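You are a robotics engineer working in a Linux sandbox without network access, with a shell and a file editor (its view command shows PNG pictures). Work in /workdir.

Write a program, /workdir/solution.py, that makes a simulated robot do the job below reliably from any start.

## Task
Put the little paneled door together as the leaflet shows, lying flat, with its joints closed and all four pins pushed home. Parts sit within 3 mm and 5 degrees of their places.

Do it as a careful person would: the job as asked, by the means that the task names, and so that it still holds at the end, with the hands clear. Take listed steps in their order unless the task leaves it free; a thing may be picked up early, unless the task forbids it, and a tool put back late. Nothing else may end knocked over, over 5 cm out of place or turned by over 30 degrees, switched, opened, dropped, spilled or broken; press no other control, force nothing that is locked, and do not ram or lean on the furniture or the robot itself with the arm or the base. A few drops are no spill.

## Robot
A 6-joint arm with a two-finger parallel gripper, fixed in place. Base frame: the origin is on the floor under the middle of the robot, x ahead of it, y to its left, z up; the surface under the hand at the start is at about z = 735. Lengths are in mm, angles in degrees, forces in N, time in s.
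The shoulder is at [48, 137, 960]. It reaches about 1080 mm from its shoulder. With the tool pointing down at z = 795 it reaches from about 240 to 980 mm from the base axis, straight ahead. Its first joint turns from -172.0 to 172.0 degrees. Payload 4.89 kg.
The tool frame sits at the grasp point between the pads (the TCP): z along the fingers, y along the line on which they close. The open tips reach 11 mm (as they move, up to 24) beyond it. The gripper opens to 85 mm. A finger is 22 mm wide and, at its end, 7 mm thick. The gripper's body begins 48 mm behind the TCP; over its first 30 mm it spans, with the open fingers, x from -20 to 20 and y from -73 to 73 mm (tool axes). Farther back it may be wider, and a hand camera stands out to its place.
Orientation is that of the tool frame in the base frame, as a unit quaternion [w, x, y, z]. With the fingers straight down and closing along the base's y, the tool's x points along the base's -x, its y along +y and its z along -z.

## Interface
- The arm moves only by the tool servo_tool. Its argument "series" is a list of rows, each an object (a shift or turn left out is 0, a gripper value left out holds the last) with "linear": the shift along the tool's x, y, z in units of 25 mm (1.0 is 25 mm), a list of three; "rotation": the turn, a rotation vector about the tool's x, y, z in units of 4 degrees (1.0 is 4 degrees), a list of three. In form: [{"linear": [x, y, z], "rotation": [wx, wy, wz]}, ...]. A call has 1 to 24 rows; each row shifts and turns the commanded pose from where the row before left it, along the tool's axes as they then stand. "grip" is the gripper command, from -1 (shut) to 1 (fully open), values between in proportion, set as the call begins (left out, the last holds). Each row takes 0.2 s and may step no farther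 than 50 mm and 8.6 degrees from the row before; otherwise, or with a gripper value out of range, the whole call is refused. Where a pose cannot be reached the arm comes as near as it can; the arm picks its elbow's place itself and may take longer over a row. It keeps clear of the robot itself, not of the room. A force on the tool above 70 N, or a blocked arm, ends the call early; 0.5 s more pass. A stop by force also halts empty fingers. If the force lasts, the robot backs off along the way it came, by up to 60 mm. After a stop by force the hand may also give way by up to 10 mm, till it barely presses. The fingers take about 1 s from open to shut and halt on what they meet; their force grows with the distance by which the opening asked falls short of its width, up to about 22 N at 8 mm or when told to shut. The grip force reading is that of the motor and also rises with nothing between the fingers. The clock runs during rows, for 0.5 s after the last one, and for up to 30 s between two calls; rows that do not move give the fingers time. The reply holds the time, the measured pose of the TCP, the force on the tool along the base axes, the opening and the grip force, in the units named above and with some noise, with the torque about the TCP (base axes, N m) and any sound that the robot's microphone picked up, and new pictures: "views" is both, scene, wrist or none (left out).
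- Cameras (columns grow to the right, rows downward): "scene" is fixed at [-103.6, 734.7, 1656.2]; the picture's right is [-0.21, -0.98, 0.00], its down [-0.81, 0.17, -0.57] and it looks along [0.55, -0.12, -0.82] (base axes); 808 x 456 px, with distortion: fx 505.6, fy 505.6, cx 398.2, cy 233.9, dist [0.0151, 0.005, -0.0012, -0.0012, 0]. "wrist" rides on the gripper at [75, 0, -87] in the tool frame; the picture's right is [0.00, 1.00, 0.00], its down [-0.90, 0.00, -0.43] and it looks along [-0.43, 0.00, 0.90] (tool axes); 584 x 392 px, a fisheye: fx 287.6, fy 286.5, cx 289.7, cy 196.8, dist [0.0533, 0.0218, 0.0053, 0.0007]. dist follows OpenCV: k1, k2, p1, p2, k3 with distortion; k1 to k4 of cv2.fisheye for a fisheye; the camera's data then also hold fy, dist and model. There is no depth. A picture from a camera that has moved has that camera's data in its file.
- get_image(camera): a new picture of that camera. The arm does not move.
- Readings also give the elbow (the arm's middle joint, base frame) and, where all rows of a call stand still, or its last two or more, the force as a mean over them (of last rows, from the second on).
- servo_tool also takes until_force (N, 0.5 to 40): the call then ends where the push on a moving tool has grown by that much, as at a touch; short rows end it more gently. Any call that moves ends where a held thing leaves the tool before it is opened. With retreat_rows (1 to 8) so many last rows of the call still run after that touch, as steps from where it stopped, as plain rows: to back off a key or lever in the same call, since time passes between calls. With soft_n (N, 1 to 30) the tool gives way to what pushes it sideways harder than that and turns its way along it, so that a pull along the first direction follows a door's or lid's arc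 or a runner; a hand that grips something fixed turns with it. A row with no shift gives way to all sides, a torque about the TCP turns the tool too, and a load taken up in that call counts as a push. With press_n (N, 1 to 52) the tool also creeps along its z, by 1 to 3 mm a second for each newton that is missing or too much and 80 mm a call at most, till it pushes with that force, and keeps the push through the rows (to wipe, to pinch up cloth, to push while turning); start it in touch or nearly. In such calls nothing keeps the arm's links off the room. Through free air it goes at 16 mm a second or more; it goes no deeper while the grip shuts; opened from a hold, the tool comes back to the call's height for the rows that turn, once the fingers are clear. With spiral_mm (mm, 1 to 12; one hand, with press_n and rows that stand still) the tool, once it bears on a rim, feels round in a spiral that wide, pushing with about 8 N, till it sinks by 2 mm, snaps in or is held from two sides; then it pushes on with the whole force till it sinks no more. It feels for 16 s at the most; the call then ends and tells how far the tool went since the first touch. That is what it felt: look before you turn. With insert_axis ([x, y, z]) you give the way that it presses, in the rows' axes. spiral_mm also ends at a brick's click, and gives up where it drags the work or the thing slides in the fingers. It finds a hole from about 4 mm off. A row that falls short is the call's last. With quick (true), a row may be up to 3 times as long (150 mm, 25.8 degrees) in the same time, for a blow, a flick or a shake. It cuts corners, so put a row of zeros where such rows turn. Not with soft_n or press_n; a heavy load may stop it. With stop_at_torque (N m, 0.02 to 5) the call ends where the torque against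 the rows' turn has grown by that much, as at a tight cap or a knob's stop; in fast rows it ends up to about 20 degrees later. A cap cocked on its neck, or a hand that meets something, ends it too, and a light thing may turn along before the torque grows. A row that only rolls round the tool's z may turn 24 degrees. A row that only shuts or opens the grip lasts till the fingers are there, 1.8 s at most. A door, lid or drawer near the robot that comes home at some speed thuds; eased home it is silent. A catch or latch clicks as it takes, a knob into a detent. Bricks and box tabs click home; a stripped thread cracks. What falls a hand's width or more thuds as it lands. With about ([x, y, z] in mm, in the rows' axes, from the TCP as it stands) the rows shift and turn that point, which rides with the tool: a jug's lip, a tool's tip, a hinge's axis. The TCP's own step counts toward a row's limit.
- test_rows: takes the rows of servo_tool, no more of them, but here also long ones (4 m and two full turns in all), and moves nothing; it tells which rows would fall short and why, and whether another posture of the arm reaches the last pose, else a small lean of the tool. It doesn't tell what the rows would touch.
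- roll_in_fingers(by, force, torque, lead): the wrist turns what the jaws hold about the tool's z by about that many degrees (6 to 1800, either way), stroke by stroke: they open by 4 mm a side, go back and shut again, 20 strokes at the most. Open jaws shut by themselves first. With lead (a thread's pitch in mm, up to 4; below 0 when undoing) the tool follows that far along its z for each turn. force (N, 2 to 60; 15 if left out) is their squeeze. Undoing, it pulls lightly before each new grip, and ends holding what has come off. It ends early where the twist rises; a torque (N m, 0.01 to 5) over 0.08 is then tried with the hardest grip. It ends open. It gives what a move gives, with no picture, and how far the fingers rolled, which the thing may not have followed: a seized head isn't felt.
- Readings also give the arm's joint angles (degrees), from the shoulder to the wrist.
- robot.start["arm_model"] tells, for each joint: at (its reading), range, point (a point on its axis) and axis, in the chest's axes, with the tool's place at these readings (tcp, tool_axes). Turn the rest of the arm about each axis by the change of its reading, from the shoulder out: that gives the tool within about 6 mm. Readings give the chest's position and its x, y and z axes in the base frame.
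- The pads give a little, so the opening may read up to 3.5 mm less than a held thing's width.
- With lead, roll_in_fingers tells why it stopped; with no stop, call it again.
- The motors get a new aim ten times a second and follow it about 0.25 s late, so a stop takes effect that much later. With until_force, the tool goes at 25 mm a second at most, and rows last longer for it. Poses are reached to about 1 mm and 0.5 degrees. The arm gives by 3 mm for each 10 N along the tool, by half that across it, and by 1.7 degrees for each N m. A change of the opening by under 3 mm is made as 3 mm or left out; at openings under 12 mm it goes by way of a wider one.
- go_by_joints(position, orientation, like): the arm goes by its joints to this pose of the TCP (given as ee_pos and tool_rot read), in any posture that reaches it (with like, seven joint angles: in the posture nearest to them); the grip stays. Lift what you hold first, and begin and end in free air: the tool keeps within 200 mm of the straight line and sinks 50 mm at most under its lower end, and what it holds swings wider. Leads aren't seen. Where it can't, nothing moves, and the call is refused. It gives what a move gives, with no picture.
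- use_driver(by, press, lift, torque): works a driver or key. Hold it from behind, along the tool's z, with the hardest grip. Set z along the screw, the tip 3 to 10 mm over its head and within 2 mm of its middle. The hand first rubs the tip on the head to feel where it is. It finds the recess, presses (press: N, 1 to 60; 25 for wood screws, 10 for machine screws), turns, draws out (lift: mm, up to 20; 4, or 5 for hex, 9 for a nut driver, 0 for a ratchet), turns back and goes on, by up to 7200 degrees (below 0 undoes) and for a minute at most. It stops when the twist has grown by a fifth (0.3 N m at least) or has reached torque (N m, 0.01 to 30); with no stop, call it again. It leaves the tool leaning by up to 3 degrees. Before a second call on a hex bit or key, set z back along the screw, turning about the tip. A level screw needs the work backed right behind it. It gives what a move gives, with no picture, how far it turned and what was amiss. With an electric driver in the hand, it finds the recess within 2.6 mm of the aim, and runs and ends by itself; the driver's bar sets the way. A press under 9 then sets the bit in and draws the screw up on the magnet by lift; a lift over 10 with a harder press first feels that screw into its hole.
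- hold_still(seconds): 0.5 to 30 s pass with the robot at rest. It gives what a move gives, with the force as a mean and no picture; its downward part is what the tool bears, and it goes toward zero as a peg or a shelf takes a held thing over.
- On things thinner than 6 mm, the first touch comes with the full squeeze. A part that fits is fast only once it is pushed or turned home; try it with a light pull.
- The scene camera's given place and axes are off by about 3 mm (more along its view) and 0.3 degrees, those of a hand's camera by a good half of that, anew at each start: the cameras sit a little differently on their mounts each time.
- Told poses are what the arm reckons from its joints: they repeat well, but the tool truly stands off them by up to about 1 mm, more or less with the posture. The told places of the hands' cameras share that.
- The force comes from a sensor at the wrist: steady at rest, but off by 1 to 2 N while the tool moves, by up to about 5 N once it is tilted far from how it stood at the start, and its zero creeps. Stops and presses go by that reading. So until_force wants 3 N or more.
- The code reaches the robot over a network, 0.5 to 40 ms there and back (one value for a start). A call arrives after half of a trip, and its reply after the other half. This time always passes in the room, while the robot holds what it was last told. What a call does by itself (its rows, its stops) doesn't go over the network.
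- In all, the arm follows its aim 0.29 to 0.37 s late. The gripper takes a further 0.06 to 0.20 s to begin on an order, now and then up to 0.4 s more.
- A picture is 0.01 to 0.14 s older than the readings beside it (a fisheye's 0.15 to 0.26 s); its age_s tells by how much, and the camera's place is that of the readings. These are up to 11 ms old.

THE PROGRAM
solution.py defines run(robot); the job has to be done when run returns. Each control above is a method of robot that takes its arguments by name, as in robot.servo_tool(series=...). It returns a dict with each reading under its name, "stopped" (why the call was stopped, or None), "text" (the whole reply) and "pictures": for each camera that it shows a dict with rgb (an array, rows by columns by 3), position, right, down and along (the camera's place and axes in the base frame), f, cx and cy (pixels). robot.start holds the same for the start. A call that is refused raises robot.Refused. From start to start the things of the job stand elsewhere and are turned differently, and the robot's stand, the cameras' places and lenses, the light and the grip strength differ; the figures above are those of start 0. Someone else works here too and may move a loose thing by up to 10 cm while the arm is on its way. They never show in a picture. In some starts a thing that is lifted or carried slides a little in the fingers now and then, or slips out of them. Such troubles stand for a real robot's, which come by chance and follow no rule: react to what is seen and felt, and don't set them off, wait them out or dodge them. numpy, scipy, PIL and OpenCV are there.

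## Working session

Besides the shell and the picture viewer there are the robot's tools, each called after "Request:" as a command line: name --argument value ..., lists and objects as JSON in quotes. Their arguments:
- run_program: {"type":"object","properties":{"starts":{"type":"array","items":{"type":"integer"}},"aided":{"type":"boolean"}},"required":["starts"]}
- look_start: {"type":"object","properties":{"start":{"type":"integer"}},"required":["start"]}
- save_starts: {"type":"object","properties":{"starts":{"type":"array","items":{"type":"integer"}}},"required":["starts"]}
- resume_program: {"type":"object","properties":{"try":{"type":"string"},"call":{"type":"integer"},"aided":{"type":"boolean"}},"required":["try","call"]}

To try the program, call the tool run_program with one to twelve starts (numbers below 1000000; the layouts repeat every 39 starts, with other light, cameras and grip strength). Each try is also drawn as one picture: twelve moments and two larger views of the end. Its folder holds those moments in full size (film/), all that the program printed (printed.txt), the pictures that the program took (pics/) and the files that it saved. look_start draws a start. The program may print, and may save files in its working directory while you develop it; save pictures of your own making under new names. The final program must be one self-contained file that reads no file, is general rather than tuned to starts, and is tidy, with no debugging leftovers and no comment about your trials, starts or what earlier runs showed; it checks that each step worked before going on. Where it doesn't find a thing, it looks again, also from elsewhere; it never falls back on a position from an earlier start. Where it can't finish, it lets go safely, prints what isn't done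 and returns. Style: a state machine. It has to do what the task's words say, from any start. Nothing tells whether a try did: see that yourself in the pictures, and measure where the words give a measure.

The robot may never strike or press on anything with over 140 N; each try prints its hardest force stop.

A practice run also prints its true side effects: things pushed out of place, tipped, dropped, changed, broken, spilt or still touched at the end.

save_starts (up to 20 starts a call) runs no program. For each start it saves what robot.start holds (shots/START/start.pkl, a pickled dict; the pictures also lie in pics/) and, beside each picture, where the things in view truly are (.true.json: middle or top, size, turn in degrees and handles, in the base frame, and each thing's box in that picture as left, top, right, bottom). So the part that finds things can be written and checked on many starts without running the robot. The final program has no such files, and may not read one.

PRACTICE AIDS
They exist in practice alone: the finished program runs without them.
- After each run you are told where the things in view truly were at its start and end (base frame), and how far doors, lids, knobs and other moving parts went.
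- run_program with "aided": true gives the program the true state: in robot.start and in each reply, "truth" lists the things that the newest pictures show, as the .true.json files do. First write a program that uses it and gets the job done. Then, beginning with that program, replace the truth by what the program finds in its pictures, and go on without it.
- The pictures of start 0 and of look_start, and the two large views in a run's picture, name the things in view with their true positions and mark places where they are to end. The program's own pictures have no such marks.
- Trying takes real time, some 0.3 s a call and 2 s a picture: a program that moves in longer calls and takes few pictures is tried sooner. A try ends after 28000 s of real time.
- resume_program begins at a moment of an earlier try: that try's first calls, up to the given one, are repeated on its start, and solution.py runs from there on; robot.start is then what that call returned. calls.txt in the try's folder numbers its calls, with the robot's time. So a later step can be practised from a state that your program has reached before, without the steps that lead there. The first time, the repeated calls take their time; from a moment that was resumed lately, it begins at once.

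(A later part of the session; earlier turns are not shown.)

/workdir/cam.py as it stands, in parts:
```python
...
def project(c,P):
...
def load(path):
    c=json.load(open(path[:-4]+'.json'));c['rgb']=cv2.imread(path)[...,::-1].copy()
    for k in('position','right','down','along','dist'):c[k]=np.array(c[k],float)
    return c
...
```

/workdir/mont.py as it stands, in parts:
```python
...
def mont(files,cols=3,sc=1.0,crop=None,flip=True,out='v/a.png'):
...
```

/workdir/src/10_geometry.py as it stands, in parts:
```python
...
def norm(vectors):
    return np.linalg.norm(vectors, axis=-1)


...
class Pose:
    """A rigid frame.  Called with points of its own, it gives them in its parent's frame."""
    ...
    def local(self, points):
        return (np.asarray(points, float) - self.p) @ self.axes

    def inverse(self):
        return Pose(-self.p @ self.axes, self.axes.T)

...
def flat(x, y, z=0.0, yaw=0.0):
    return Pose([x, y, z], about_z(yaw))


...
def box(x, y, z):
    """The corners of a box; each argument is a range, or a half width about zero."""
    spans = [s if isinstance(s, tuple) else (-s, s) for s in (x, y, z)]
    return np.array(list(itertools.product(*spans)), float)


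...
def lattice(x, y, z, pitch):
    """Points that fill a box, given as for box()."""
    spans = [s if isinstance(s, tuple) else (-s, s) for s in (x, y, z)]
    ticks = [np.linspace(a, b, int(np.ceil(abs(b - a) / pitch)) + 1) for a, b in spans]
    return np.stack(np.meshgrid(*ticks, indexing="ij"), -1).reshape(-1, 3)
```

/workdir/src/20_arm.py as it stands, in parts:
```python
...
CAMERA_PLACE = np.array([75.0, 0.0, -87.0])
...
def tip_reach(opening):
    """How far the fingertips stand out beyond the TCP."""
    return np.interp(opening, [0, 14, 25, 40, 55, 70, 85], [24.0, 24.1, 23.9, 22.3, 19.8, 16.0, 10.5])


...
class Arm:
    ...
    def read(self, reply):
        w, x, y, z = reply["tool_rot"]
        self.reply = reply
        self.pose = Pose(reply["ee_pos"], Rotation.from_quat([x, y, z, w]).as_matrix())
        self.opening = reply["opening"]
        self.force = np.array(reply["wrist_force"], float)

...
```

```bash
cd /workdir && cat src/20_arm.py && cat dev_survey.py && cat cam.py mont.py lay.py
```

```text
# ----------------------------------------------------------------------------------------------
# The arm
# ----------------------------------------------------------------------------------------------

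FULL_OPENING = 85.0
CAMERA_PLACE = np.array([75.0, 0.0, -87.0])
CAMERA_SLANT = 25.5


def tip_reach(opening):
    """How far the fingertips stand out beyond the TCP."""
    return np.interp(opening, [0, 14, 25, 40, 55, 70, 85], [24.0, 24.1, 23.9, 22.3, 19.8, 16.0, 10.5])


class Kinematics:
    """Tells which poses the arm reaches with its elbow up."""

    STRETCH = 0.988
    ROLL_LIMIT = 166.0

    def __init__(self, start):
        model = start["arm_model"]
        points, axes = np.array(model["point"], float), np.array(model["axis"], float)
        side = axes[1]

        def link(a, b):
            return norm(np.cross(points[b] - points[a], side))

        self.base = points[0] + start["chest position"]
        self.length = link(1, 3) + link(3, 4)
        self.offset = (points[5] - points[0]) @ side
        self.wrist = abs((points[6] - points[5]) @ axes[5])
        self.tool = abs((np.array(model["tcp"]) - points[5]) @ axes[6])

    def bearing(self, p):
        """The heading of the arm's plane when it reaches for p."""
        d = np.asarray(p)[:2] - self.base[:2]
        return heading(d) - np.degrees(np.arcsin(min(1.0, self.offset / norm(d))))

    def solve(self, hand):
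        """How far the arm is stretched (1 is straight) and the roll of its last joint."""
        along = hand.axes[:, 2]
        wrist = hand.p - self.tool * along
        side = about_z(self.bearing(wrist))[:, 1]
        out = unit(np.cross(along, side))
        reach = wrist - self.wrist * out - self.offset * side - self.base
        roll = np.degrees(np.arctan2(hand.axes[:, 1] @ out, -hand.axes[:, 0] @ out))
        return norm(reach) / self.length, roll

    def reaches(self, hand):
        stretch, roll = self.solve(hand)
        return 0.35 < stretch < self.STRETCH and abs(roll) < self.ROLL_LIMIT

    def unwound(self, hand):
        """The same pose, with the yaw counted the way that the last joint can turn to it."""
        bearing = self.bearing(hand.p - self.tool * hand.axes[:, 2])
        middle = bearing - self.solve(hand)[1]
        return Hand(hand.p, middle + wrap(hand.turn - middle), hand.lean)


class Arm:
    """Moves the tool.  Rows count from the commanded pose, which is tracked by a Kalman filter."""

    MAX_ROWS = 24
    REST = {"linear": [0.0, 0.0, 0.0]}
    SCATTER = np.diag([0.4, 0.4, 0.4, 0.15, 0.15, 0.15]) ** 2

    def __init__(self, robot):
        self.robot = robot
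        self.kinematics = Kinematics(robot.start)
        self.read(robot.start)
        self.command = self.pose
        self.doubt = 4 * self.SCATTER
        self.aim = self.hand

    def read(self, reply):
        w, x, y, z = reply["tool_rot"]
        self.reply = reply
        self.pose = Pose(reply["ee_pos"], Rotation.from_quat([x, y, z, w]).as_matrix())
        self.opening = reply["opening"]
        self.force = np.array(reply["wrist_force"], float)

    @property
    def hand(self):
        """The measured pose as a Hand."""
        axes = self.pose.axes
        yaw = heading(axes[:, 1]) - 90
        lean = np.degrees(np.arctan2(axes[:, 2] @ about_z(yaw)[:, 0], -axes[2, 2]))
        return self.kinematics.unwound(Hand(self.pose.p, yaw, lean))

    def line(self, start, goal, pace):
        """Evenly spaced poses from start to goal, at most pace (mm) apart."""
        turn, lean = goal.turn - start.turn, goal.lean - start.lean
        count = int(np.ceil(max(norm(goal.p - start.p) / pace, np.hypot(turn, lean) / 7.0, 1.0)))
        return [Hand(start.p + f * (goal.p - start.p), start.turn + f * turn, start.lean + f * lean)
                for f in np.arange(1, count + 1) / count]

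    def move(self, *goals, pace=35.0, guard=None, opening=None):
        """Goes through the goals in straight lines.  Returns False if it was stopped on the way."""
        path, last = [], self.aim
        for goal in goals:
            goal = self.kinematics.unwound(goal)
            path += self.line(last, goal, pace) + [goal] * (len(goals) > 1)
            last = goal
        options = {} if guard is None else {"until_force": guard}
        if opening is not None:
            options["grip"] = float(np.clip(2 * opening / FULL_OPENING - 1, -1, 1))
        return all(self.send(path[i:i + self.MAX_ROWS], options)
                   for i in range(0, len(path), self.MAX_ROWS))

    def send(self, path, options):
        rows, last = [], self.command
        for pose in path:
            step = last.inverse() * pose
            rows.append({"linear": (step.p / 25).tolist(),
                         "rotation": (rotation_vector(step.axes) / 4).tolist()})
            last = pose
        start = self.command
        self.read(self.robot.servo_tool(series=rows, **options))
        stopped = bool(self.reply["stopped"])
        self.aim = path[-1]
        if stopped:
            self.aim = self.stopping_place(path)
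        self.track(start, stopped)
        return not stopped

    def stopping_place(self, path):
        """The commanded pose after a stop: on the path, as far along as the tool got."""
        nearest = min(path, key=lambda pose: norm(pose.p - self.pose.p)
                      + norm(rotation_vector(pose.axes.T @ self.pose.axes)))
        way = unit(path[-1].p - self.command.p)
        aim = nearest.shifted(way * ((self.pose.p - nearest.p) @ way))
        strayed = norm(aim.p - self.pose.p) > 2 or norm(rotation_vector(aim.axes.T @ self.pose.axes)) > 1
        return self.hand if strayed else aim

    def track(self, start, stopped):
        carry = np.eye(6)
        carry[:3, 3:] = np.radians(np.cross(self.aim.p - start.p, np.eye(3)))
        self.doubt = carry @ self.doubt @ carry.T + self.SCATTER * (1.0 if stopped else 0.01)
        miss = np.r_[self.pose.p - self.aim.p, rotation_vector(self.pose.axes @ self.aim.axes.T)]
        if norm(miss[:3]) > 3:
            self.doubt = self.doubt + 100 * self.SCATTER
        gain = self.doubt @ np.linalg.inv(self.doubt + self.SCATTER)
        drift = gain @ miss
        self.doubt = (np.eye(6) - gain) @ self.doubt
        self.command = Pose(self.aim.p + drift[:3], rotation(drift[3:]) @ self.aim.axes)

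    def settle(self, goal):
        """Goes to a pose in free air and trims what the joints' stiction leaves."""
        self.move(goal)
        for _ in range(2):
            miss = goal.p - self.pose.p
            if norm(miss[:2]) < 0.45:
                break
            self.move(self.aim.shifted(0.7 * miss))

    def grip(self, opening):
        """Works the fingers with the arm at rest."""
        grip = float(np.clip(2 * opening / FULL_OPENING - 1, -1, 1))
        self.read(self.robot.servo_tool(series=[self.REST], grip=grip))

    def picture(self):
        """A wrist picture taken at rest."""
        self.read(self.robot.servo_tool(series=[self.REST], views="wrist"))
        return self.reply["pictures"]["wrist"]


import json, pickle
def run(robot):
    arm=Arm(robot);K=arm.kinematics
    H=json.load(open('/workdir/hinge.json'))
    import os
    T=robot.start['truth']
    ks=[t for t in T if t['name']=='knob stile'][0]['centre']
    lay=min(range(39),key=lambda i:norm(np.array([t for t in json.load(open(f'/workdir/shots/{i}/pics/000_scene.true.json'))['things'] if t['name']=='knob stile'][0]['centre'])-ks))
    door=flat(*H[str(lay)],735,-51.4)
    out=[];truth={}
    def note(o):
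        for t in o['truth']:
            if 'size' in t: truth[(t['name'],tuple(t['centre']))]=t
    note(robot.start)
    for u,v,h,yaw,lean in[(0,-170,380,0,-15),(-240,-150,300,25,-10),(-200,-120,280,-80,-20),(0,-60,210,0,-10),(0,-260,250,0,-10),(200,-120,280,80,-20),(240,-150,300,-25,-10)]:
        c=door([u,v,h])
        while True:
            hand=Hand([0,0,0],door.yaw+90+yaw,lean);hand=hand.shifted(c-hand(CAMERA_PLACE))
            if K.reaches(hand): break
            c=c-10*unit(np.r_[c[:2]-K.base[:2],0])
        ok=arm.move(hand);pic=arm.picture();note(arm.reply)
        out.append(dict(pic=pic,p=arm.pose.p,axes=arm.pose.axes,opening=arm.opening))
    os.makedirs('/workdir/data',exist_ok=True)
    pickle.dump(dict(views=out,start=robot.start,truth=list(truth.values()),lay=lay),open(f'survey.pkl','wb'))
import numpy as np,cv2
def project(c,P):
    P=np.asarray(P,float); d=P-np.asarray(c['position'])
    x=d@np.asarray(c['right']);y=d@np.asarray(c['down']);z=d@np.asarray(c['along'])
    k=c['dist']
    if c['model']=='fisheye':
        r=np.hypot(x,y)+1e-9; th=np.arctan2(r,z); t2=th*th
        s=th*(1+t2*(k[0]+t2*(k[1]+t2*(k[2]+t2*k[3]))))/r
        a,b=x*s,y*s
    else:
        z=np.maximum(z,1e-3);a,b=x/z,y/z;r2=a*a+b*b
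        s=1+r2*(k[0]+r2*(k[1]+r2*k[4]))
        a,b=a*s+2*k[2]*a*b+k[3]*(r2+2*a*a),b*s+k[2]*(r2+2*b*b)+2*k[3]*a*b
    return np.stack([c['cx']+c['f']*a,c['cy']+c['fy']*b],-1)
def ray(c,uv):
    uv=np.asarray(uv,float);k=c['dist']
    a=(uv[...,0]-c['cx'])/c['f'];b=(uv[...,1]-c['cy'])/c['fy']
    if c['model']=='fisheye':
        rd=np.hypot(a,b)+1e-12;th=rd.copy()
        for _ in range(20):
            t2=th*th;th=rd/(1+t2*(k[0]+t2*(k[1]+t2*(k[2]+t2*k[3]))))
        s=np.sin(th)/rd;x,y,z=a*s,b*s,np.cos(th)
    else:
        x,y=a.copy(),b.copy()
        for _ in range(10):
            r2=x*x+y*y;s=1+r2*(k[0]+r2*(k[1]+r2*k[4]))
            x,y=(a-2*k[2]*x*y-k[3]*(r2+2*x*x))/s,(b-k[2]*(r2+2*y*y)-2*k[3]*x*y)/s
        z=np.ones_like(x)
    return x[...,None]*np.asarray(c['right'])+y[...,None]*np.asarray(c['down'])+z[...,None]*np.asarray(c['along'])
def back(c,uv,z):
    d=ray(c,uv);p=np.asarray(c['position']);return p+d*((z-p[2])/d[...,2])[...,None]
def ortho(c,org,yaw,z,xr,yr,res):
    xs=np.arange(xr[0],xr[1],res);ys=np.arange(yr[1],yr[0],-res)
    X,Y=np.meshgrid(xs,ys);ca,sa=np.cos(np.radians(yaw)),np.sin(np.radians(yaw))
    P=np.stack([org[0]+ca*X-sa*Y,org[1]+sa*X+ca*Y,np.full_like(X,z,dtype=float)],-1)
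    uv=project(c,P).astype(np.float32)
    return cv2.remap(c['rgb'],uv[...,0],uv[...,1],cv2.INTER_CUBIC)
import json
def load(path):
    c=json.load(open(path[:-4]+'.json'));c['rgb']=cv2.imread(path)[...,::-1].copy()
    for k in('position','right','down','along','dist'):c[k]=np.array(c[k],float)
    return c
def grid(o,xr,yr,res,step=10):
    o=o.copy()
    for x in range(int(np.ceil(xr[0]/step))*step,xr[1],step):
        X=int(round((x-xr[0])/res));o[::4,X]=(0,0,255);cv2.putText(o,str(x),(X+1,10),0,.35,(255,255,255),1)
    for y in range(int(np.ceil(yr[0]/step+.01))*step,yr[1],step):
        Y=int(round((yr[1]-y)/res));o[Y,::4]=(0,0,255);cv2.putText(o,str(y),(0,Y-1),0,.35,(255,255,255),1)
    return o
import cv2,numpy as np,glob,sys
def mont(files,cols=3,sc=1.0,crop=None,flip=True,out='v/a.png'):
    ims=[]
    for x in files:
        im=cv2.imread(x)
        if crop: im=im[crop[0]:crop[1],crop[2]:crop[3]]
        if flip and 'wrist' in x: im=im[::-1,::-1]
        im=cv2.resize(im,None,fx=sc,fy=sc,interpolation=cv2.INTER_CUBIC)
        ims.append(cv2.putText(im,x.split('/')[-1][:-4],(5,20),0,.6,(0,0,255),2))
    while len(ims)%cols: ims.append(ims[0]*0)
    cv2.imwrite(out,np.vstack([np.hstack(ims[i:i+cols]) for i in range(0,len(ims),cols)]))
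import json,pickle,numpy as np,cv2
def things(i):
    out=[]
    for c in('scene','wrist'):
        for t in json.load(open(f'shots/{i}/pics/000_{c}.true.json'))['things']:
            if not any(o['name']==t['name'] and o['centre']==t['centre'] for o in out): out.append(t)
    return out
def hinge(i):
    T=things(i)
    for t in T:
        if t['name']=='hinge stile': return np.array(t['centre'][:2]),t['yaw']
    for t in T:
        if t['name']=='pin holder': return np.array(t['centre'][:2])+[310,-28.5],t['yaw']
    for t in T:
        if t['name']=='bushing holder': return np.array(t['centre'][:2])+[-189,384],t['yaw']
if __name__=='__main__':
    tiles=[]
    for i in range(39):
        T=things(i)
        print(i,[(t['name'][:6],t['centre'][:2],t['yaw']) for t in T if t['name'] in('hinge stile','pin holder','bushing holder','leaflet')])
```

```bash
cd /workdir && cat > t5.py <<'E'
import pickle,cv2,numpy as np,sys,glob
f=glob.glob(f'runs/*_start{sys.argv[1]}/survey.pkl')[0]
d=pickle.load(open(f,'rb'))
ims=[v['pic']['rgb'][::-1,::-1,::-1] for v in d['views']]
ims.append(d['start']['pictures']['wrist']['rgb'][::-1,::-1,::-1])
ims.append(cv2.resize(d['start']['pictures']['scene']['rgb'][...,::-1],(584,392)))
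cv2.imwrite('v/a.png',np.vstack([np.hstack(ims[i:i+3]) for i in (0,3,6)]))
for t in d['truth']: print(t)
print(d['views'][0]['pic'].keys(), d['start'].keys())
E
python3 t5.py 0
```

```text
{'name': 'knob stile', 'centre': [492.0, 579.0, 756.0], 'size': [220.0, 40.0, 43.0], 'yaw': -138.0, 'tilt': 0, 'foot_top_z': [735.0, 778.0]}
{'name': 'drilled end rail', 'centre': [394.0, 835.0, 746.0], 'size': [40.0, 148.0, 22.0], 'yaw': -43.0, 'tilt': 0, 'foot_top_z': [735.0, 757.0]}
{'name': 'drilled end rail', 'centre': [728.0, 525.0, 746.0], 'size': [40.0, 148.0, 22.0], 'yaw': -10.0, 'tilt': 0, 'foot_top_z': [735.0, 757.0]}
{'name': 'double-grooved rail', 'centre': [612.0, 589.0, 746.0], 'size': [40.0, 148.0, 22.0], 'yaw': -58.0, 'tilt': 0, 'foot_top_z': [735.0, 757.0]}
{'name': 'raised panel', 'centre': [285.0, 953.0, 746.0], 'size': [60.0, 100.0, 22.0], 'yaw': 62.0, 'tilt': 0, 'foot_top_z': [735.0, 757.0]}
{'name': 'raised panel', 'centre': [552.0, 393.0, 746.0], 'size': [60.0, 100.0, 22.0], 'yaw': 16.0, 'tilt': 0, 'foot_top_z': [735.0, 757.0]}
{'name': 'walnut pin', 'centre': [425.0, 610.0, 751.0], 'size': [14.0, 14.0, 33.0], 'yaw': -23.0, 'tilt': 0, 'foot_top_z': [735.0, 768.0]}
{'name': 'walnut pin', 'centre': [241.0, 665.0, 751.0], 'size': [14.0, 14.0, 33.0], 'yaw': 123.0, 'tilt': 0, 'foot_top_z': [735.0, 768.0]}
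{'name': 'walnut pin', 'centre': [347.0, 642.0, 751.0], 'size': [14.0, 14.0, 33.0], 'yaw': 156.0, 'tilt': 0, 'foot_top_z': [735.0, 768.0]}
{'name': 'walnut pin', 'centre': [323.0, 615.0, 751.0], 'size': [14.0, 14.0, 33.0], 'yaw': -24.0, 'tilt': 0, 'foot_top_z': [735.0, 768.0]}
{'name': 'turned spacer', 'centre': [686.0, 227.0, 755.0], 'size': [30.0, 30.0, 40.0], 'yaw': -51.0, 'tilt': 0, 'foot_top_z': [735.0, 775.0]}
{'name': 'turned spacer', 'centre': [653.0, 293.0, 755.0], 'size': [30.0, 30.0, 40.0], 'yaw': -51.0, 'tilt': 0, 'foot_top_z': [735.0, 775.0]}
{'name': 'small drill bushing', 'centre': [763.0, 303.0, 757.0], 'size': [17.0, 17.0, 27.0], 'yaw': -51.0, 'tilt': 0, 'foot_top_z': [744.0, 771.0]}
{'name': 'large drill bushing', 'centre': [737.0, 336.0, 757.0], 'size': [23.0, 23.0, 27.0], 'yaw': -51.0, 'tilt': 0, 'foot_top_z': [744.0, 771.0]}
{'name': 'bushing holder', 'centre': [767.0, 333.0, 748.0], 'size': [124.0, 84.0, 26.0], 'yaw': -51.0, 'tilt': 0, 'foot_top_z': [735.0, 761.0]}
{'name': 'small drill bushing', 'centre': [785.0, 347.0, 757.0], 'size': [17.0, 17.0, 27.0], 'yaw': -52.0, 'tilt': 0, 'foot_top_z': [744.0, 771.0]}
{'name': 'hinge stile', 'centre': [543.0, 752.0, 746.0], 'size': [220.0, 40.0, 22.0], 'yaw': -51.0, 'tilt': 0, 'foot_top_z': [735.0, 757.0]}
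{'name': 'leaflet', 'centre': [660.0, 885.0, 868.0], 'size': [420.0, 193.0, 265.0], 'yaw': -50.0, 'tilt': 0, 'foot_top_z': [735.0, 1000.0]}
{'name': 'pin holder', 'centre': [233.0, 781.0, 750.0], 'size': [76.0, 76.0, 30.0], 'yaw': -51.0, 'tilt': 0, 'foot_top_z': [735.0, 765.0]}
{'name': 'cherry sample', 'centre': [147.0, 1032.0, 743.0], 'size': [62.0, 38.0, 16.0], 'yaw': -55.0, 'tilt': 0, 'foot_top_z': [735.0, 751.0]}
{'name': 'oak sample', 'centre': [198.0, 1130.0, 743.0], 'size': [62.0, 38.0, 16.0], 'yaw': -46.0, 'tilt': 0, 'foot_top_z': [735.0, 751.0]}
{'name': 'medium drill bushing', 'centre': [758.0, 380.0, 757.0], 'size': [20.0, 20.0, 27.0], 'yaw': -51.0, 'tilt': 0, 'foot_top_z': [744.0, 771.0]}
dict_keys(['position', 'right', 'down', 'along', 'f', 'cx', 'cy', 'fy', 'dist', 'model', 'age_s', 'rgb']) dict_keys(['stopped', 'text', 'time_s', 'ee_pos', 'tool_rot', 'wrist_force', 'ft_torque', 'opening', 'gripper_force', 'joint angles', 'elbow', 'chest position', 'chest axes', 'truth', 'pictures', 'arm_model'])
```

View /workdir/v/a.png

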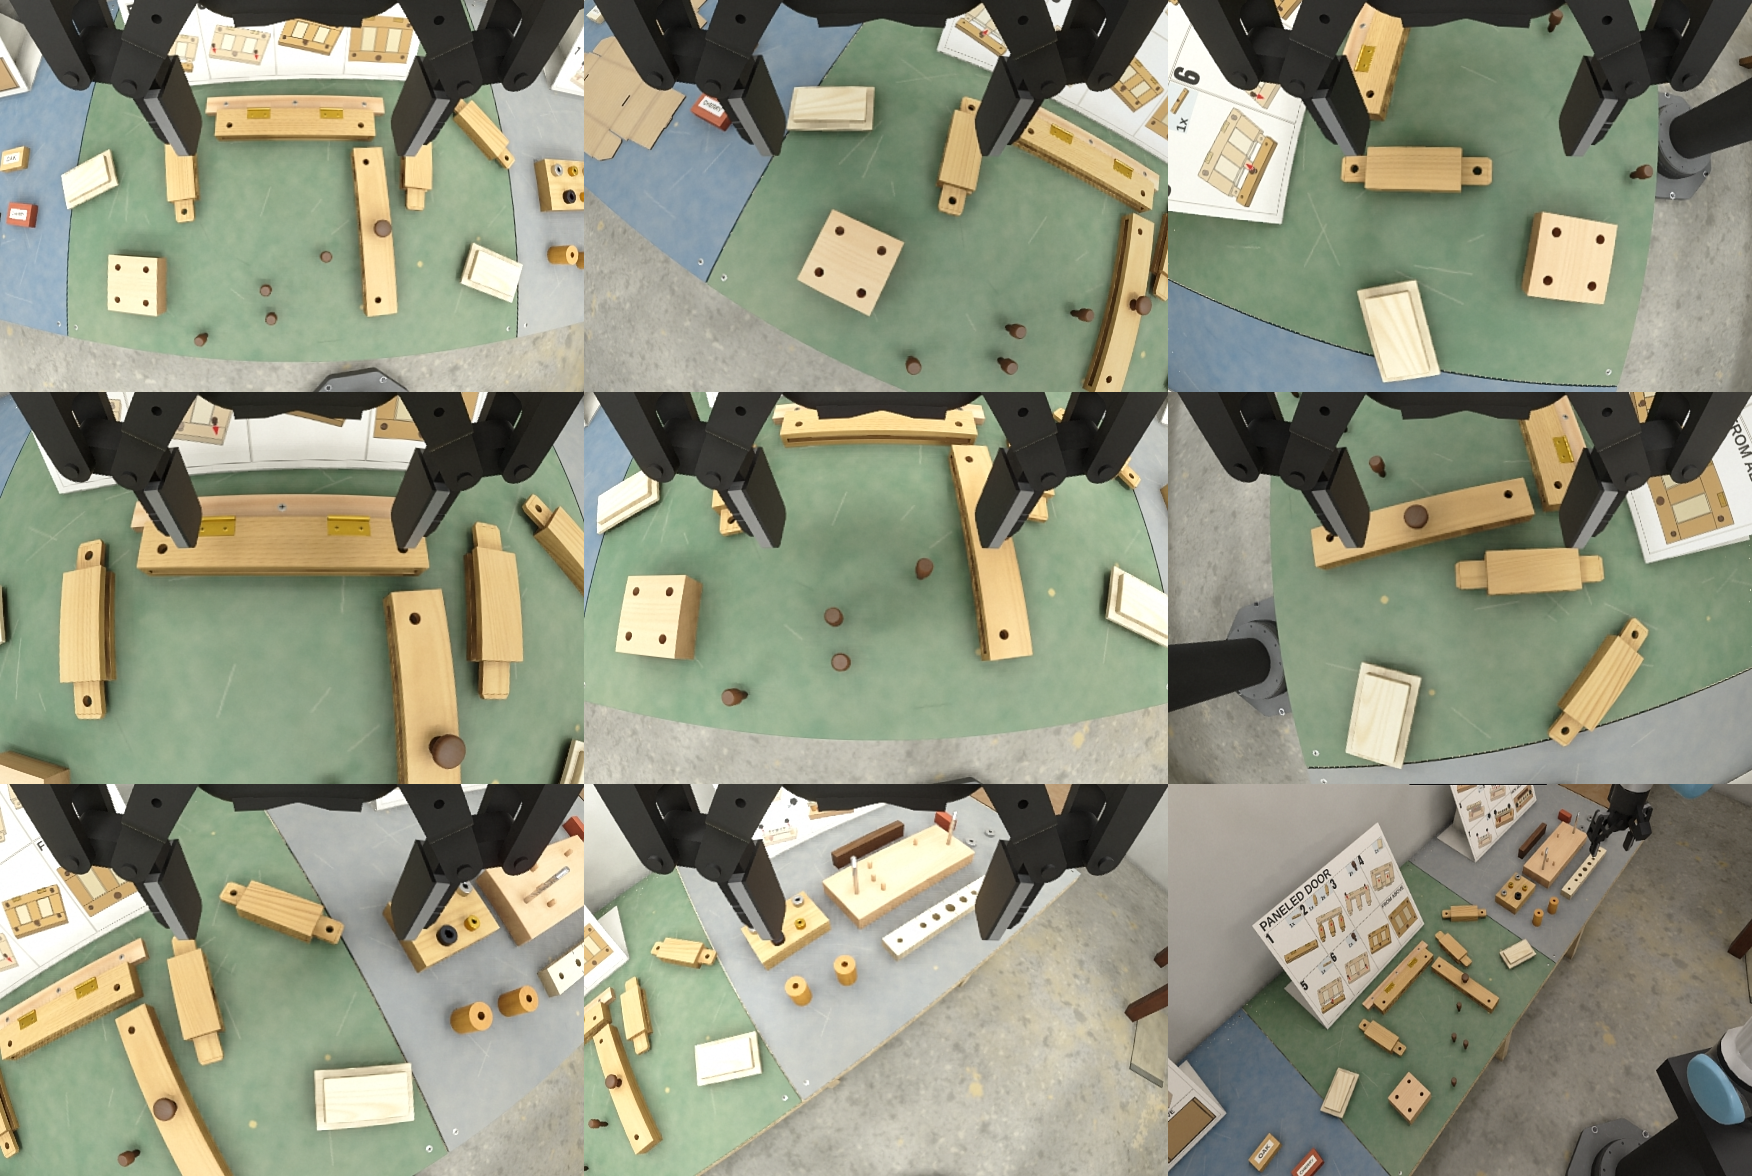

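```bash
cd /workdir && cat > t6.py <<'E'
import pickle,cv2,numpy as np,sys,glob
ims=[]
for f in sorted(glob.glob('runs/*/survey.pkl'))[:14]:
    d=pickle.load(open(f,'rb'))
    im=d['views'][int(sys.argv[1])]['pic']['rgb'][::-1,::-1,::-1].copy()
    cv2.putText(im,f.split('/')[1],(5,380),0,.6,(0,0,255),2);ims.append(im[60:])
ims+= [ims[0]*0]
cv2.imwrite('v/a.png',np.vstack([np.hstack(ims[i:i+3]) for i in range(0,15,3)]))
E
python3 t6.py 0
```

```text
(no output)
```

View /workdir/v/a.png

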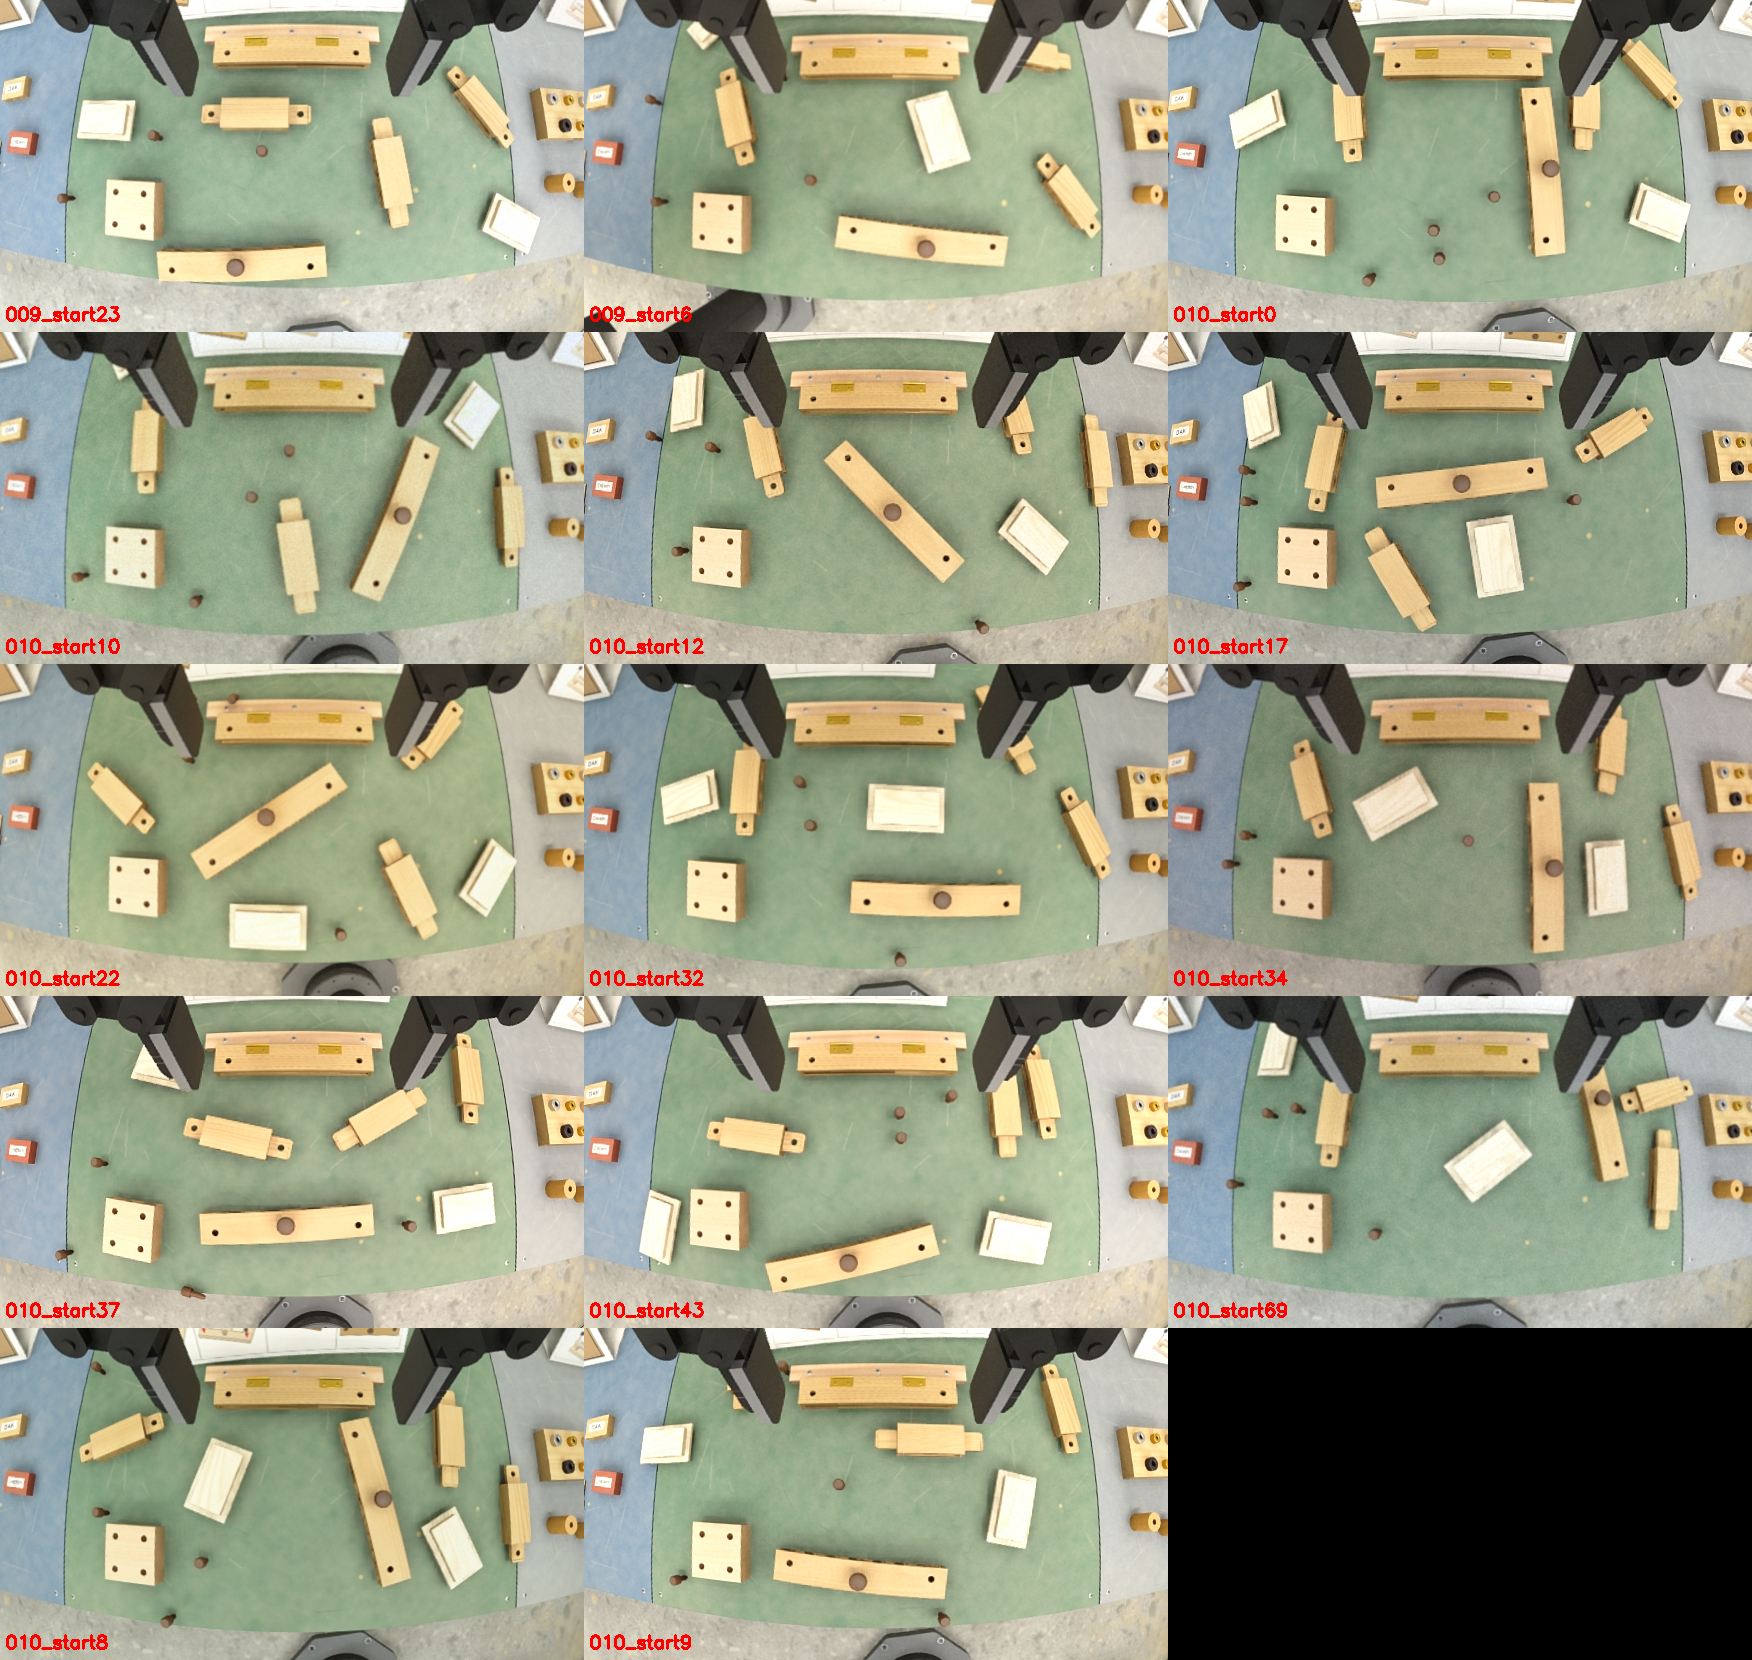

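```bash
cd /workdir && cat > build.sh <<'E'
#!/bin/bash
cd /workdir; cat src/*.py > build_out.py
E
chmod +x build.sh; cat > t7.py <<'E'
import pickle,cv2,numpy as np,sys,glob,json,cam
exec(open('src/10_geometry.py').read())
H=json.load(open('hinge.json'))
np.set_printoptions(linewidth=220)
zs=set()
for i in range(40):
    for t in json.load(open(f'shots/{i}/pics/000_scene.true.json'))['things']:
        if t['name']=='knob stile': zs.add(tuple(t['foot_top_z']))
print(zs)
def norm_img(rgb):
    im=cv2.GaussianBlur(rgb.astype(np.float32),(0,0),2)[::4,::4].reshape(-1,3)
    im=im[im.sum(1)>150]
    g=np.minimum(im[:,1]/im[:,0],im[:,1]/im[:,2])
    m=np.median(im[g>np.percentile(g,85)],0)
    c=im/im.sum(1)[:,None]
    near=norm(c-m/m.sum())<0.02
    m=np.median(im[near],0)
    return m
for f in sorted(glob.glob('runs/*/survey.pkl')):
    d=pickle.load(open(f,'rb'))
    T={}
    for t in d['truth']:
        if 'yaw' in t: T.setdefault(t['name'],[]).append(flat(t['centre'][0],t['centre'][1],735,t['yaw']))
    door=T['hinge stile'][0]
    row=[]
    for name,vi,P in[('oak',0,T['knob stile'][0](lattice((30,70),8,(22,22),8))),('panel',0,np.vstack([p(lattice(12,30,(22,22),8)) for p in T['raised panel']])),('holder',0,T['pin holder'][0](lattice(10,10,(30,30),5))),
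        ('brass',3,door(lattice((42,58),(10,14),(23,23),4))),('knob',0,T['knob stile'][0](lattice(4,4,(43,43),4))),('hole',3,door([[90,-5,22],[-90,-5,22]])),
        ('blue',1,door(lattice((-400,-370),(-330,-280),(0,0),10))),('grey',6,door(lattice((365,380),(-340,-300),(0,0),5))),('floor',4,door(lattice(50,(-420,-390),(0,0),10)))]:
        c=d['views'][vi]['pic'];m=norm_img(c['rgb'])
        uv=np.clip(cam.project(c,P).round().astype(int),0,[583,391])
        col=np.median(c['rgb'][uv[:,1],uv[:,0]],0)/m*[110,145,112]
        row.append(f"{name} {'%3d %3d %3d'%tuple(col)}")
    print(f.split('/')[1][9:].ljust(2),'%3d %3d %3d'%tuple(norm_img(d['views'][0]['pic']['rgb'])),'|'.join(row))
E
python3 t7.py
```

```text
{(735.0, 778.0)}
23 157 181 154 oak 177 191 136|panel 177 203 181|holder 177 203 161|brass 141 125  33|knob 113 106  85|hole  45  45  31|blue 124 159 162|grey 148 170 151|floor 151 172 149
6  156 172 138 oak 179 203 151|panel 177 211 179|holder 179 195 148|brass 161 145  39|knob 120 114  91|hole  48  28   7|blue 114 150 155|grey 158 184 169|floor 168 190 168
0  151 174 144 oak 184 189 133|panel 184 211 187|holder 184 205 161|brass 136 120  30|knob 107 102  81|hole  49  44  28|blue 119 154 159|grey 145 169 154|floor 140 158 138
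10 147 169 138 oak 175 185 135|panel 109 126 111|holder 180 203 168|brass 134 121  30|knob 114 108  84|hole  50  33  11|blue 126 162 167|grey 143 167 153|floor  87 101  92
12 150 167 134 oak 179 180 122|panel 186 214 184|holder 186 203 162|brass 171 164  67|knob 101  90  63|hole  52  44  21|blue 119 154 158|grey 146 169 155|floor 137 153 136
17 135 155 129 oak 193 189 124|panel 206 230 190|holder 205 210 158|brass 143 124  26|knob 101  91  63|hole  71  54  20|blue 130 168 173|grey 142 165 150|floor 115 132 113
22 155 169 130 oak 175 184 130|panel 176 212 196|holder 177 204 169|brass 133 118  25|knob 110 105  80|hole  65  45  15|blue 128 165 172|grey 142 167 154|floor  94 110 103
32 144 163 131 oak 193 198 138|panel 193 222 187|holder 193 207 158|brass 128 110  19|knob 116 112  88|hole  74  61  29|blue 121 157 163|grey 151 175 162|floor 134 151 130
34 134 147 121 oak 193 197 137|panel 200 227 190|holder 192 201 151|brass 152 137  33|knob 114 110  87|hole  65  49  22|blue 121 156 162|grey 153 175 161|floor  71  82  77
37 154 171 139 oak 181 197 142|panel 180 214 183|holder 181 208 164|brass 141 125  34|knob 115 109  86|hole  53  37  13|blue 125 160 165|grey 151 176 160|floor  93 109 100
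43 158 176 144 oak 176 192 135|panel 176 208 189|holder 176 197 153|brass 143 130  34|knob 113 108  83|hole  49  36  17|blue 118 153 157|grey 149 172 156|floor  95 111 102
69 141 166 141 oak 110 126 103|panel 195 214 177|holder 197 202 152|brass 145 128  32|knob 105  97  72|hole  59  47  23|blue 123 159 163|grey 145 168 152|floor 106 120 111
8  138 161 129 oak 186 188 132|panel 194 218 188|holder 197 206 162|brass 131 118  26|knob 103  97  74|hole 106  94  55|blue 127 163 170|grey 147 171 158|floor 123 138 122
9  154 175 142 oak 181 187 131|panel 181 211 191|holder 181 205 160|brass 133 119  32|knob 108 104  79|hole  54  40  18|blue 127 162 165|grey 144 167 152|floor 100 116 109
```

```bash
cd /workdir && ls runs/005_start1/pics runs/004_start1/pics runs/007_start1/pics runs/008_start1/pics | tr '\n' ' '; cat runs/005_start1/calls.txt | head -30; grep -n "open" -i runs/005_start1/printed.txt | head
```

```text
runs/004_start1/pics: 000_scene.json 000_scene.png 000_wrist.json 000_wrist.png 003_wrist.json 003_wrist.png 007_wrist.json 007_wrist.png 010_wrist.json 010_wrist.png 014_wrist.json 014_wrist.png 018_wrist.json 018_wrist.png 021_wrist.json 021_wrist.png 025_wrist.json 025_wrist.png 029_wrist.json 029_wrist.png 033_wrist.json 033_wrist.png 036_wrist.json 036_wrist.png 040_wrist.json 040_wrist.png 044_wrist.json 044_wrist.png 048_wrist.json 048_wrist.png 051_wrist.json 051_wrist.png 055_wrist.json 055_wrist.png 059_wrist.json 059_wrist.png 063_wrist.json 063_wrist.png 066_wrist.json 066_wrist.png 070_wrist.json 070_wrist.png 074_wrist.json 074_wrist.png  runs/005_start1/pics: 000_scene.json 000_scene.png 000_wrist.json 000_wrist.png 003_scene.json 003_scene.png 003_wrist.json 003_wrist.png 006_scene.json 006_scene.png 006_wrist.json 006_wrist.png 009_scene.json 009_scene.png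 009_wrist.json 009_wrist.png 012_scene.json 012_scene.png 012_wrist.json 012_wrist.png 015_scene.json 015_scene.png 015_wrist.json 015_wrist.png 018_scene.json 018_scene.png 018_wrist.json 018_wrist.png 021_scene.json 021_scene.png 021_wrist.json 021_wrist.png 024_scene.json 024_scene.png 024_wrist.json 024_wrist.png 025_scene.json 025_scene.png 025_wrist.json 025_wrist.png 039_wrist.json 039_wrist.png 040_wrist.json 040_wrist.png 041_wrist.json 041_wrist.png  runs/007_start1/pics: 000_scene.json 000_scene.png 000_wrist.json 000_wrist.png 009_wrist.json 009_wrist.png 010_wrist.json 010_wrist.png 011_scene.json 011_scene.png 011_wrist.json 011_wrist.png 015_scene.json 015_scene.png 028_scene.json 028_scene.png 028_wrist.json 028_wrist.png 036_wrist.json 036_wrist.png 037_wrist.json 037_wrist.png 039_scene.json 039_scene.png 039_wrist.json 039_wrist.png 043_scene.json 043_scene.png 052_wrist.json 052_wrist.png 053_wrist.json 053_wrist.png 054_scene.json 054_scene.png 054_wrist.json 054_wrist.png 058_scene.json 058_scene.png 066_wrist.json 066_wrist.png 068_wrist.json 068_wrist.png 069_wrist.json 069_wrist.png 074_scene.json 074_scene.png 082_wrist.json 082_wrist.png 083_wrist.json 083_wrist.png 085_wrist.json 085_wrist.png 089_scene.json 089_scene.png 090_scene.json 090_scene.png 090_wrist.json 090_wrist.png  runs/008_start1/pics: 096_scene.json 096_scene.png 096_wrist.json 096_wrist.png 103_scene.json 103_scene.png 122_wrist.json 122_wrist.png 123_wrist.json 123_wrist.png 124_wrist.json 124_wrist.png 130_wrist.json 130_wrist.png 134_scene.json 134_scene.png 142_wrist.json 142_wrist.png 143_wrist.json 143_wrist.png 144_wrist.json 144_wrist.png 150_wrist.json 150_wrist.png 153_scene.json 153_scene.png 159_wrist.json 159_wrist.png 160_wrist.json 160_wrist.png 164_wrist.json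 164_wrist.png 166_wrist.json 166_wrist.png 169_wrist.json 169_wrist.png 172_scene.json 172_scene.png 175_wrist.json 175_wrist.png 178_scene.json 178_scene.png 185_wrist.json 185_wrist.png 186_wrist.json 186_wrist.png 196_wrist.json 196_wrist.png 197_wrist.json 197_wrist.png 206_scene.json 206_scene.png 207_scene.json 207_scene.png 207_wrist.json 207_wrist.png 1 0.9 s servo_tool
2 3.4 s servo_tool
3 4.6 s servo_tool
4 5.5 s servo_tool
5 7.0 s servo_tool
6 8.2 s servo_tool
7 9.1 s servo_tool
8 10.6 s servo_tool
9 12.2 s servo_tool
10 13.5 s servo_tool
11 14.6 s servo_tool
12 16.2 s servo_tool
13 17.5 s servo_tool
14 18.8 s servo_tool
15 20.2 s servo_tool
16 21.3 s servo_tool
17 22.8 s servo_tool
18 24.4 s servo_tool
19 25.7 s servo_tool
20 27.4 s servo_tool
21 29.1 s servo_tool
22 30.4 s servo_tool
23 33.7 s servo_tool
24 35.9 s servo_tool
25 37.8 s servo_tool
26 38.9 s servo_tool
27 39.9 s servo_tool
28 41.0 s servo_tool
29 42.0 s servo_tool
30 43.1 s servo_tool
32:opening: 0.0
```

```bash
cd /workdir && cat > t8.py <<'E'
import cam,cv2,numpy as np
exec(open('src/10_geometry.py').read());exec(open('src/20_arm.py').read())
def gripper_solids(opening):
    half,tip=opening/2,tip_reach(opening)
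    solids=[box(30,45,(-90,-62))]
    for side in(1,-1):
        s=np.array([1,side,1])
        pad=box(11,(half,half+7.5),(tip-38,tip))
        knuckle=box(14,(half,half+27),(tip-58,tip-38))
        root=box(20,(8,50),(-80,-70))
        solids+=[pad*s,np.vstack([box(11,(half,half+7.5),(tip-30,tip-30)),knuckle])*s,np.vstack([box(18,(half-3,half+30),(tip-60,tip-52)),root])*s]
    return solids
ims=[]
for f,o in [('005_start1/pics/024',85),('005_start1/pics/025',0),('005_start1/pics/039',21),('005_start1/pics/040',43),('005_start1/pics/041',64),('007_start1/pics/068',14)]:
    c=cam.load(f'runs/{f}_wrist.png')
    a=np.radians(25.5)
    C=Pose(c['position'],np.stack([c['right'],c['down'],c['along']],1))
    M=Pose(CAMERA_PLACE,np.array([[0,1,0],[-np.cos(a),0,-np.sin(a)],[-np.sin(a),0,np.cos(a)]]).T)
    T=C*M.inverse()
    im=cv2.resize((255*(c['rgb'][...,::-1]/255.)**.6).astype(np.uint8),None,fx=1.5,fy=1.5)
    for s in gripper_solids(o):
        P=T(s);l=C.local(P);l[:,2]=np.maximum(l[:,2],5);h=cv2.convexHull((l[:,:2]/l[:,2:]).astype(np.float32),returnPoints=False)[:,0]
        Q=np.vstack([np.linspace(P[i],P[j],8) for i,j in zip(h,np.roll(h,-1))])
        cv2.polylines(im,[(cam.project(c,Q)*1.5).astype(np.int32)],True,(0,0,255),1)
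    ims.append(im[230:])
cv2.imwrite('v/a.png',np.vstack([np.hstack(ims[i:i+2]) for i in range(0,6,2)]))
E
python3 t8.py; python3 -c "
import mont,glob
mont.mont(sorted(glob.glob('runs/005_start1/pics/0*_scene.png'))[1:10],cols=3,sc=1.0,crop=(0,330,130,680),out='v/b.png')"
```

```text
(no output)
```

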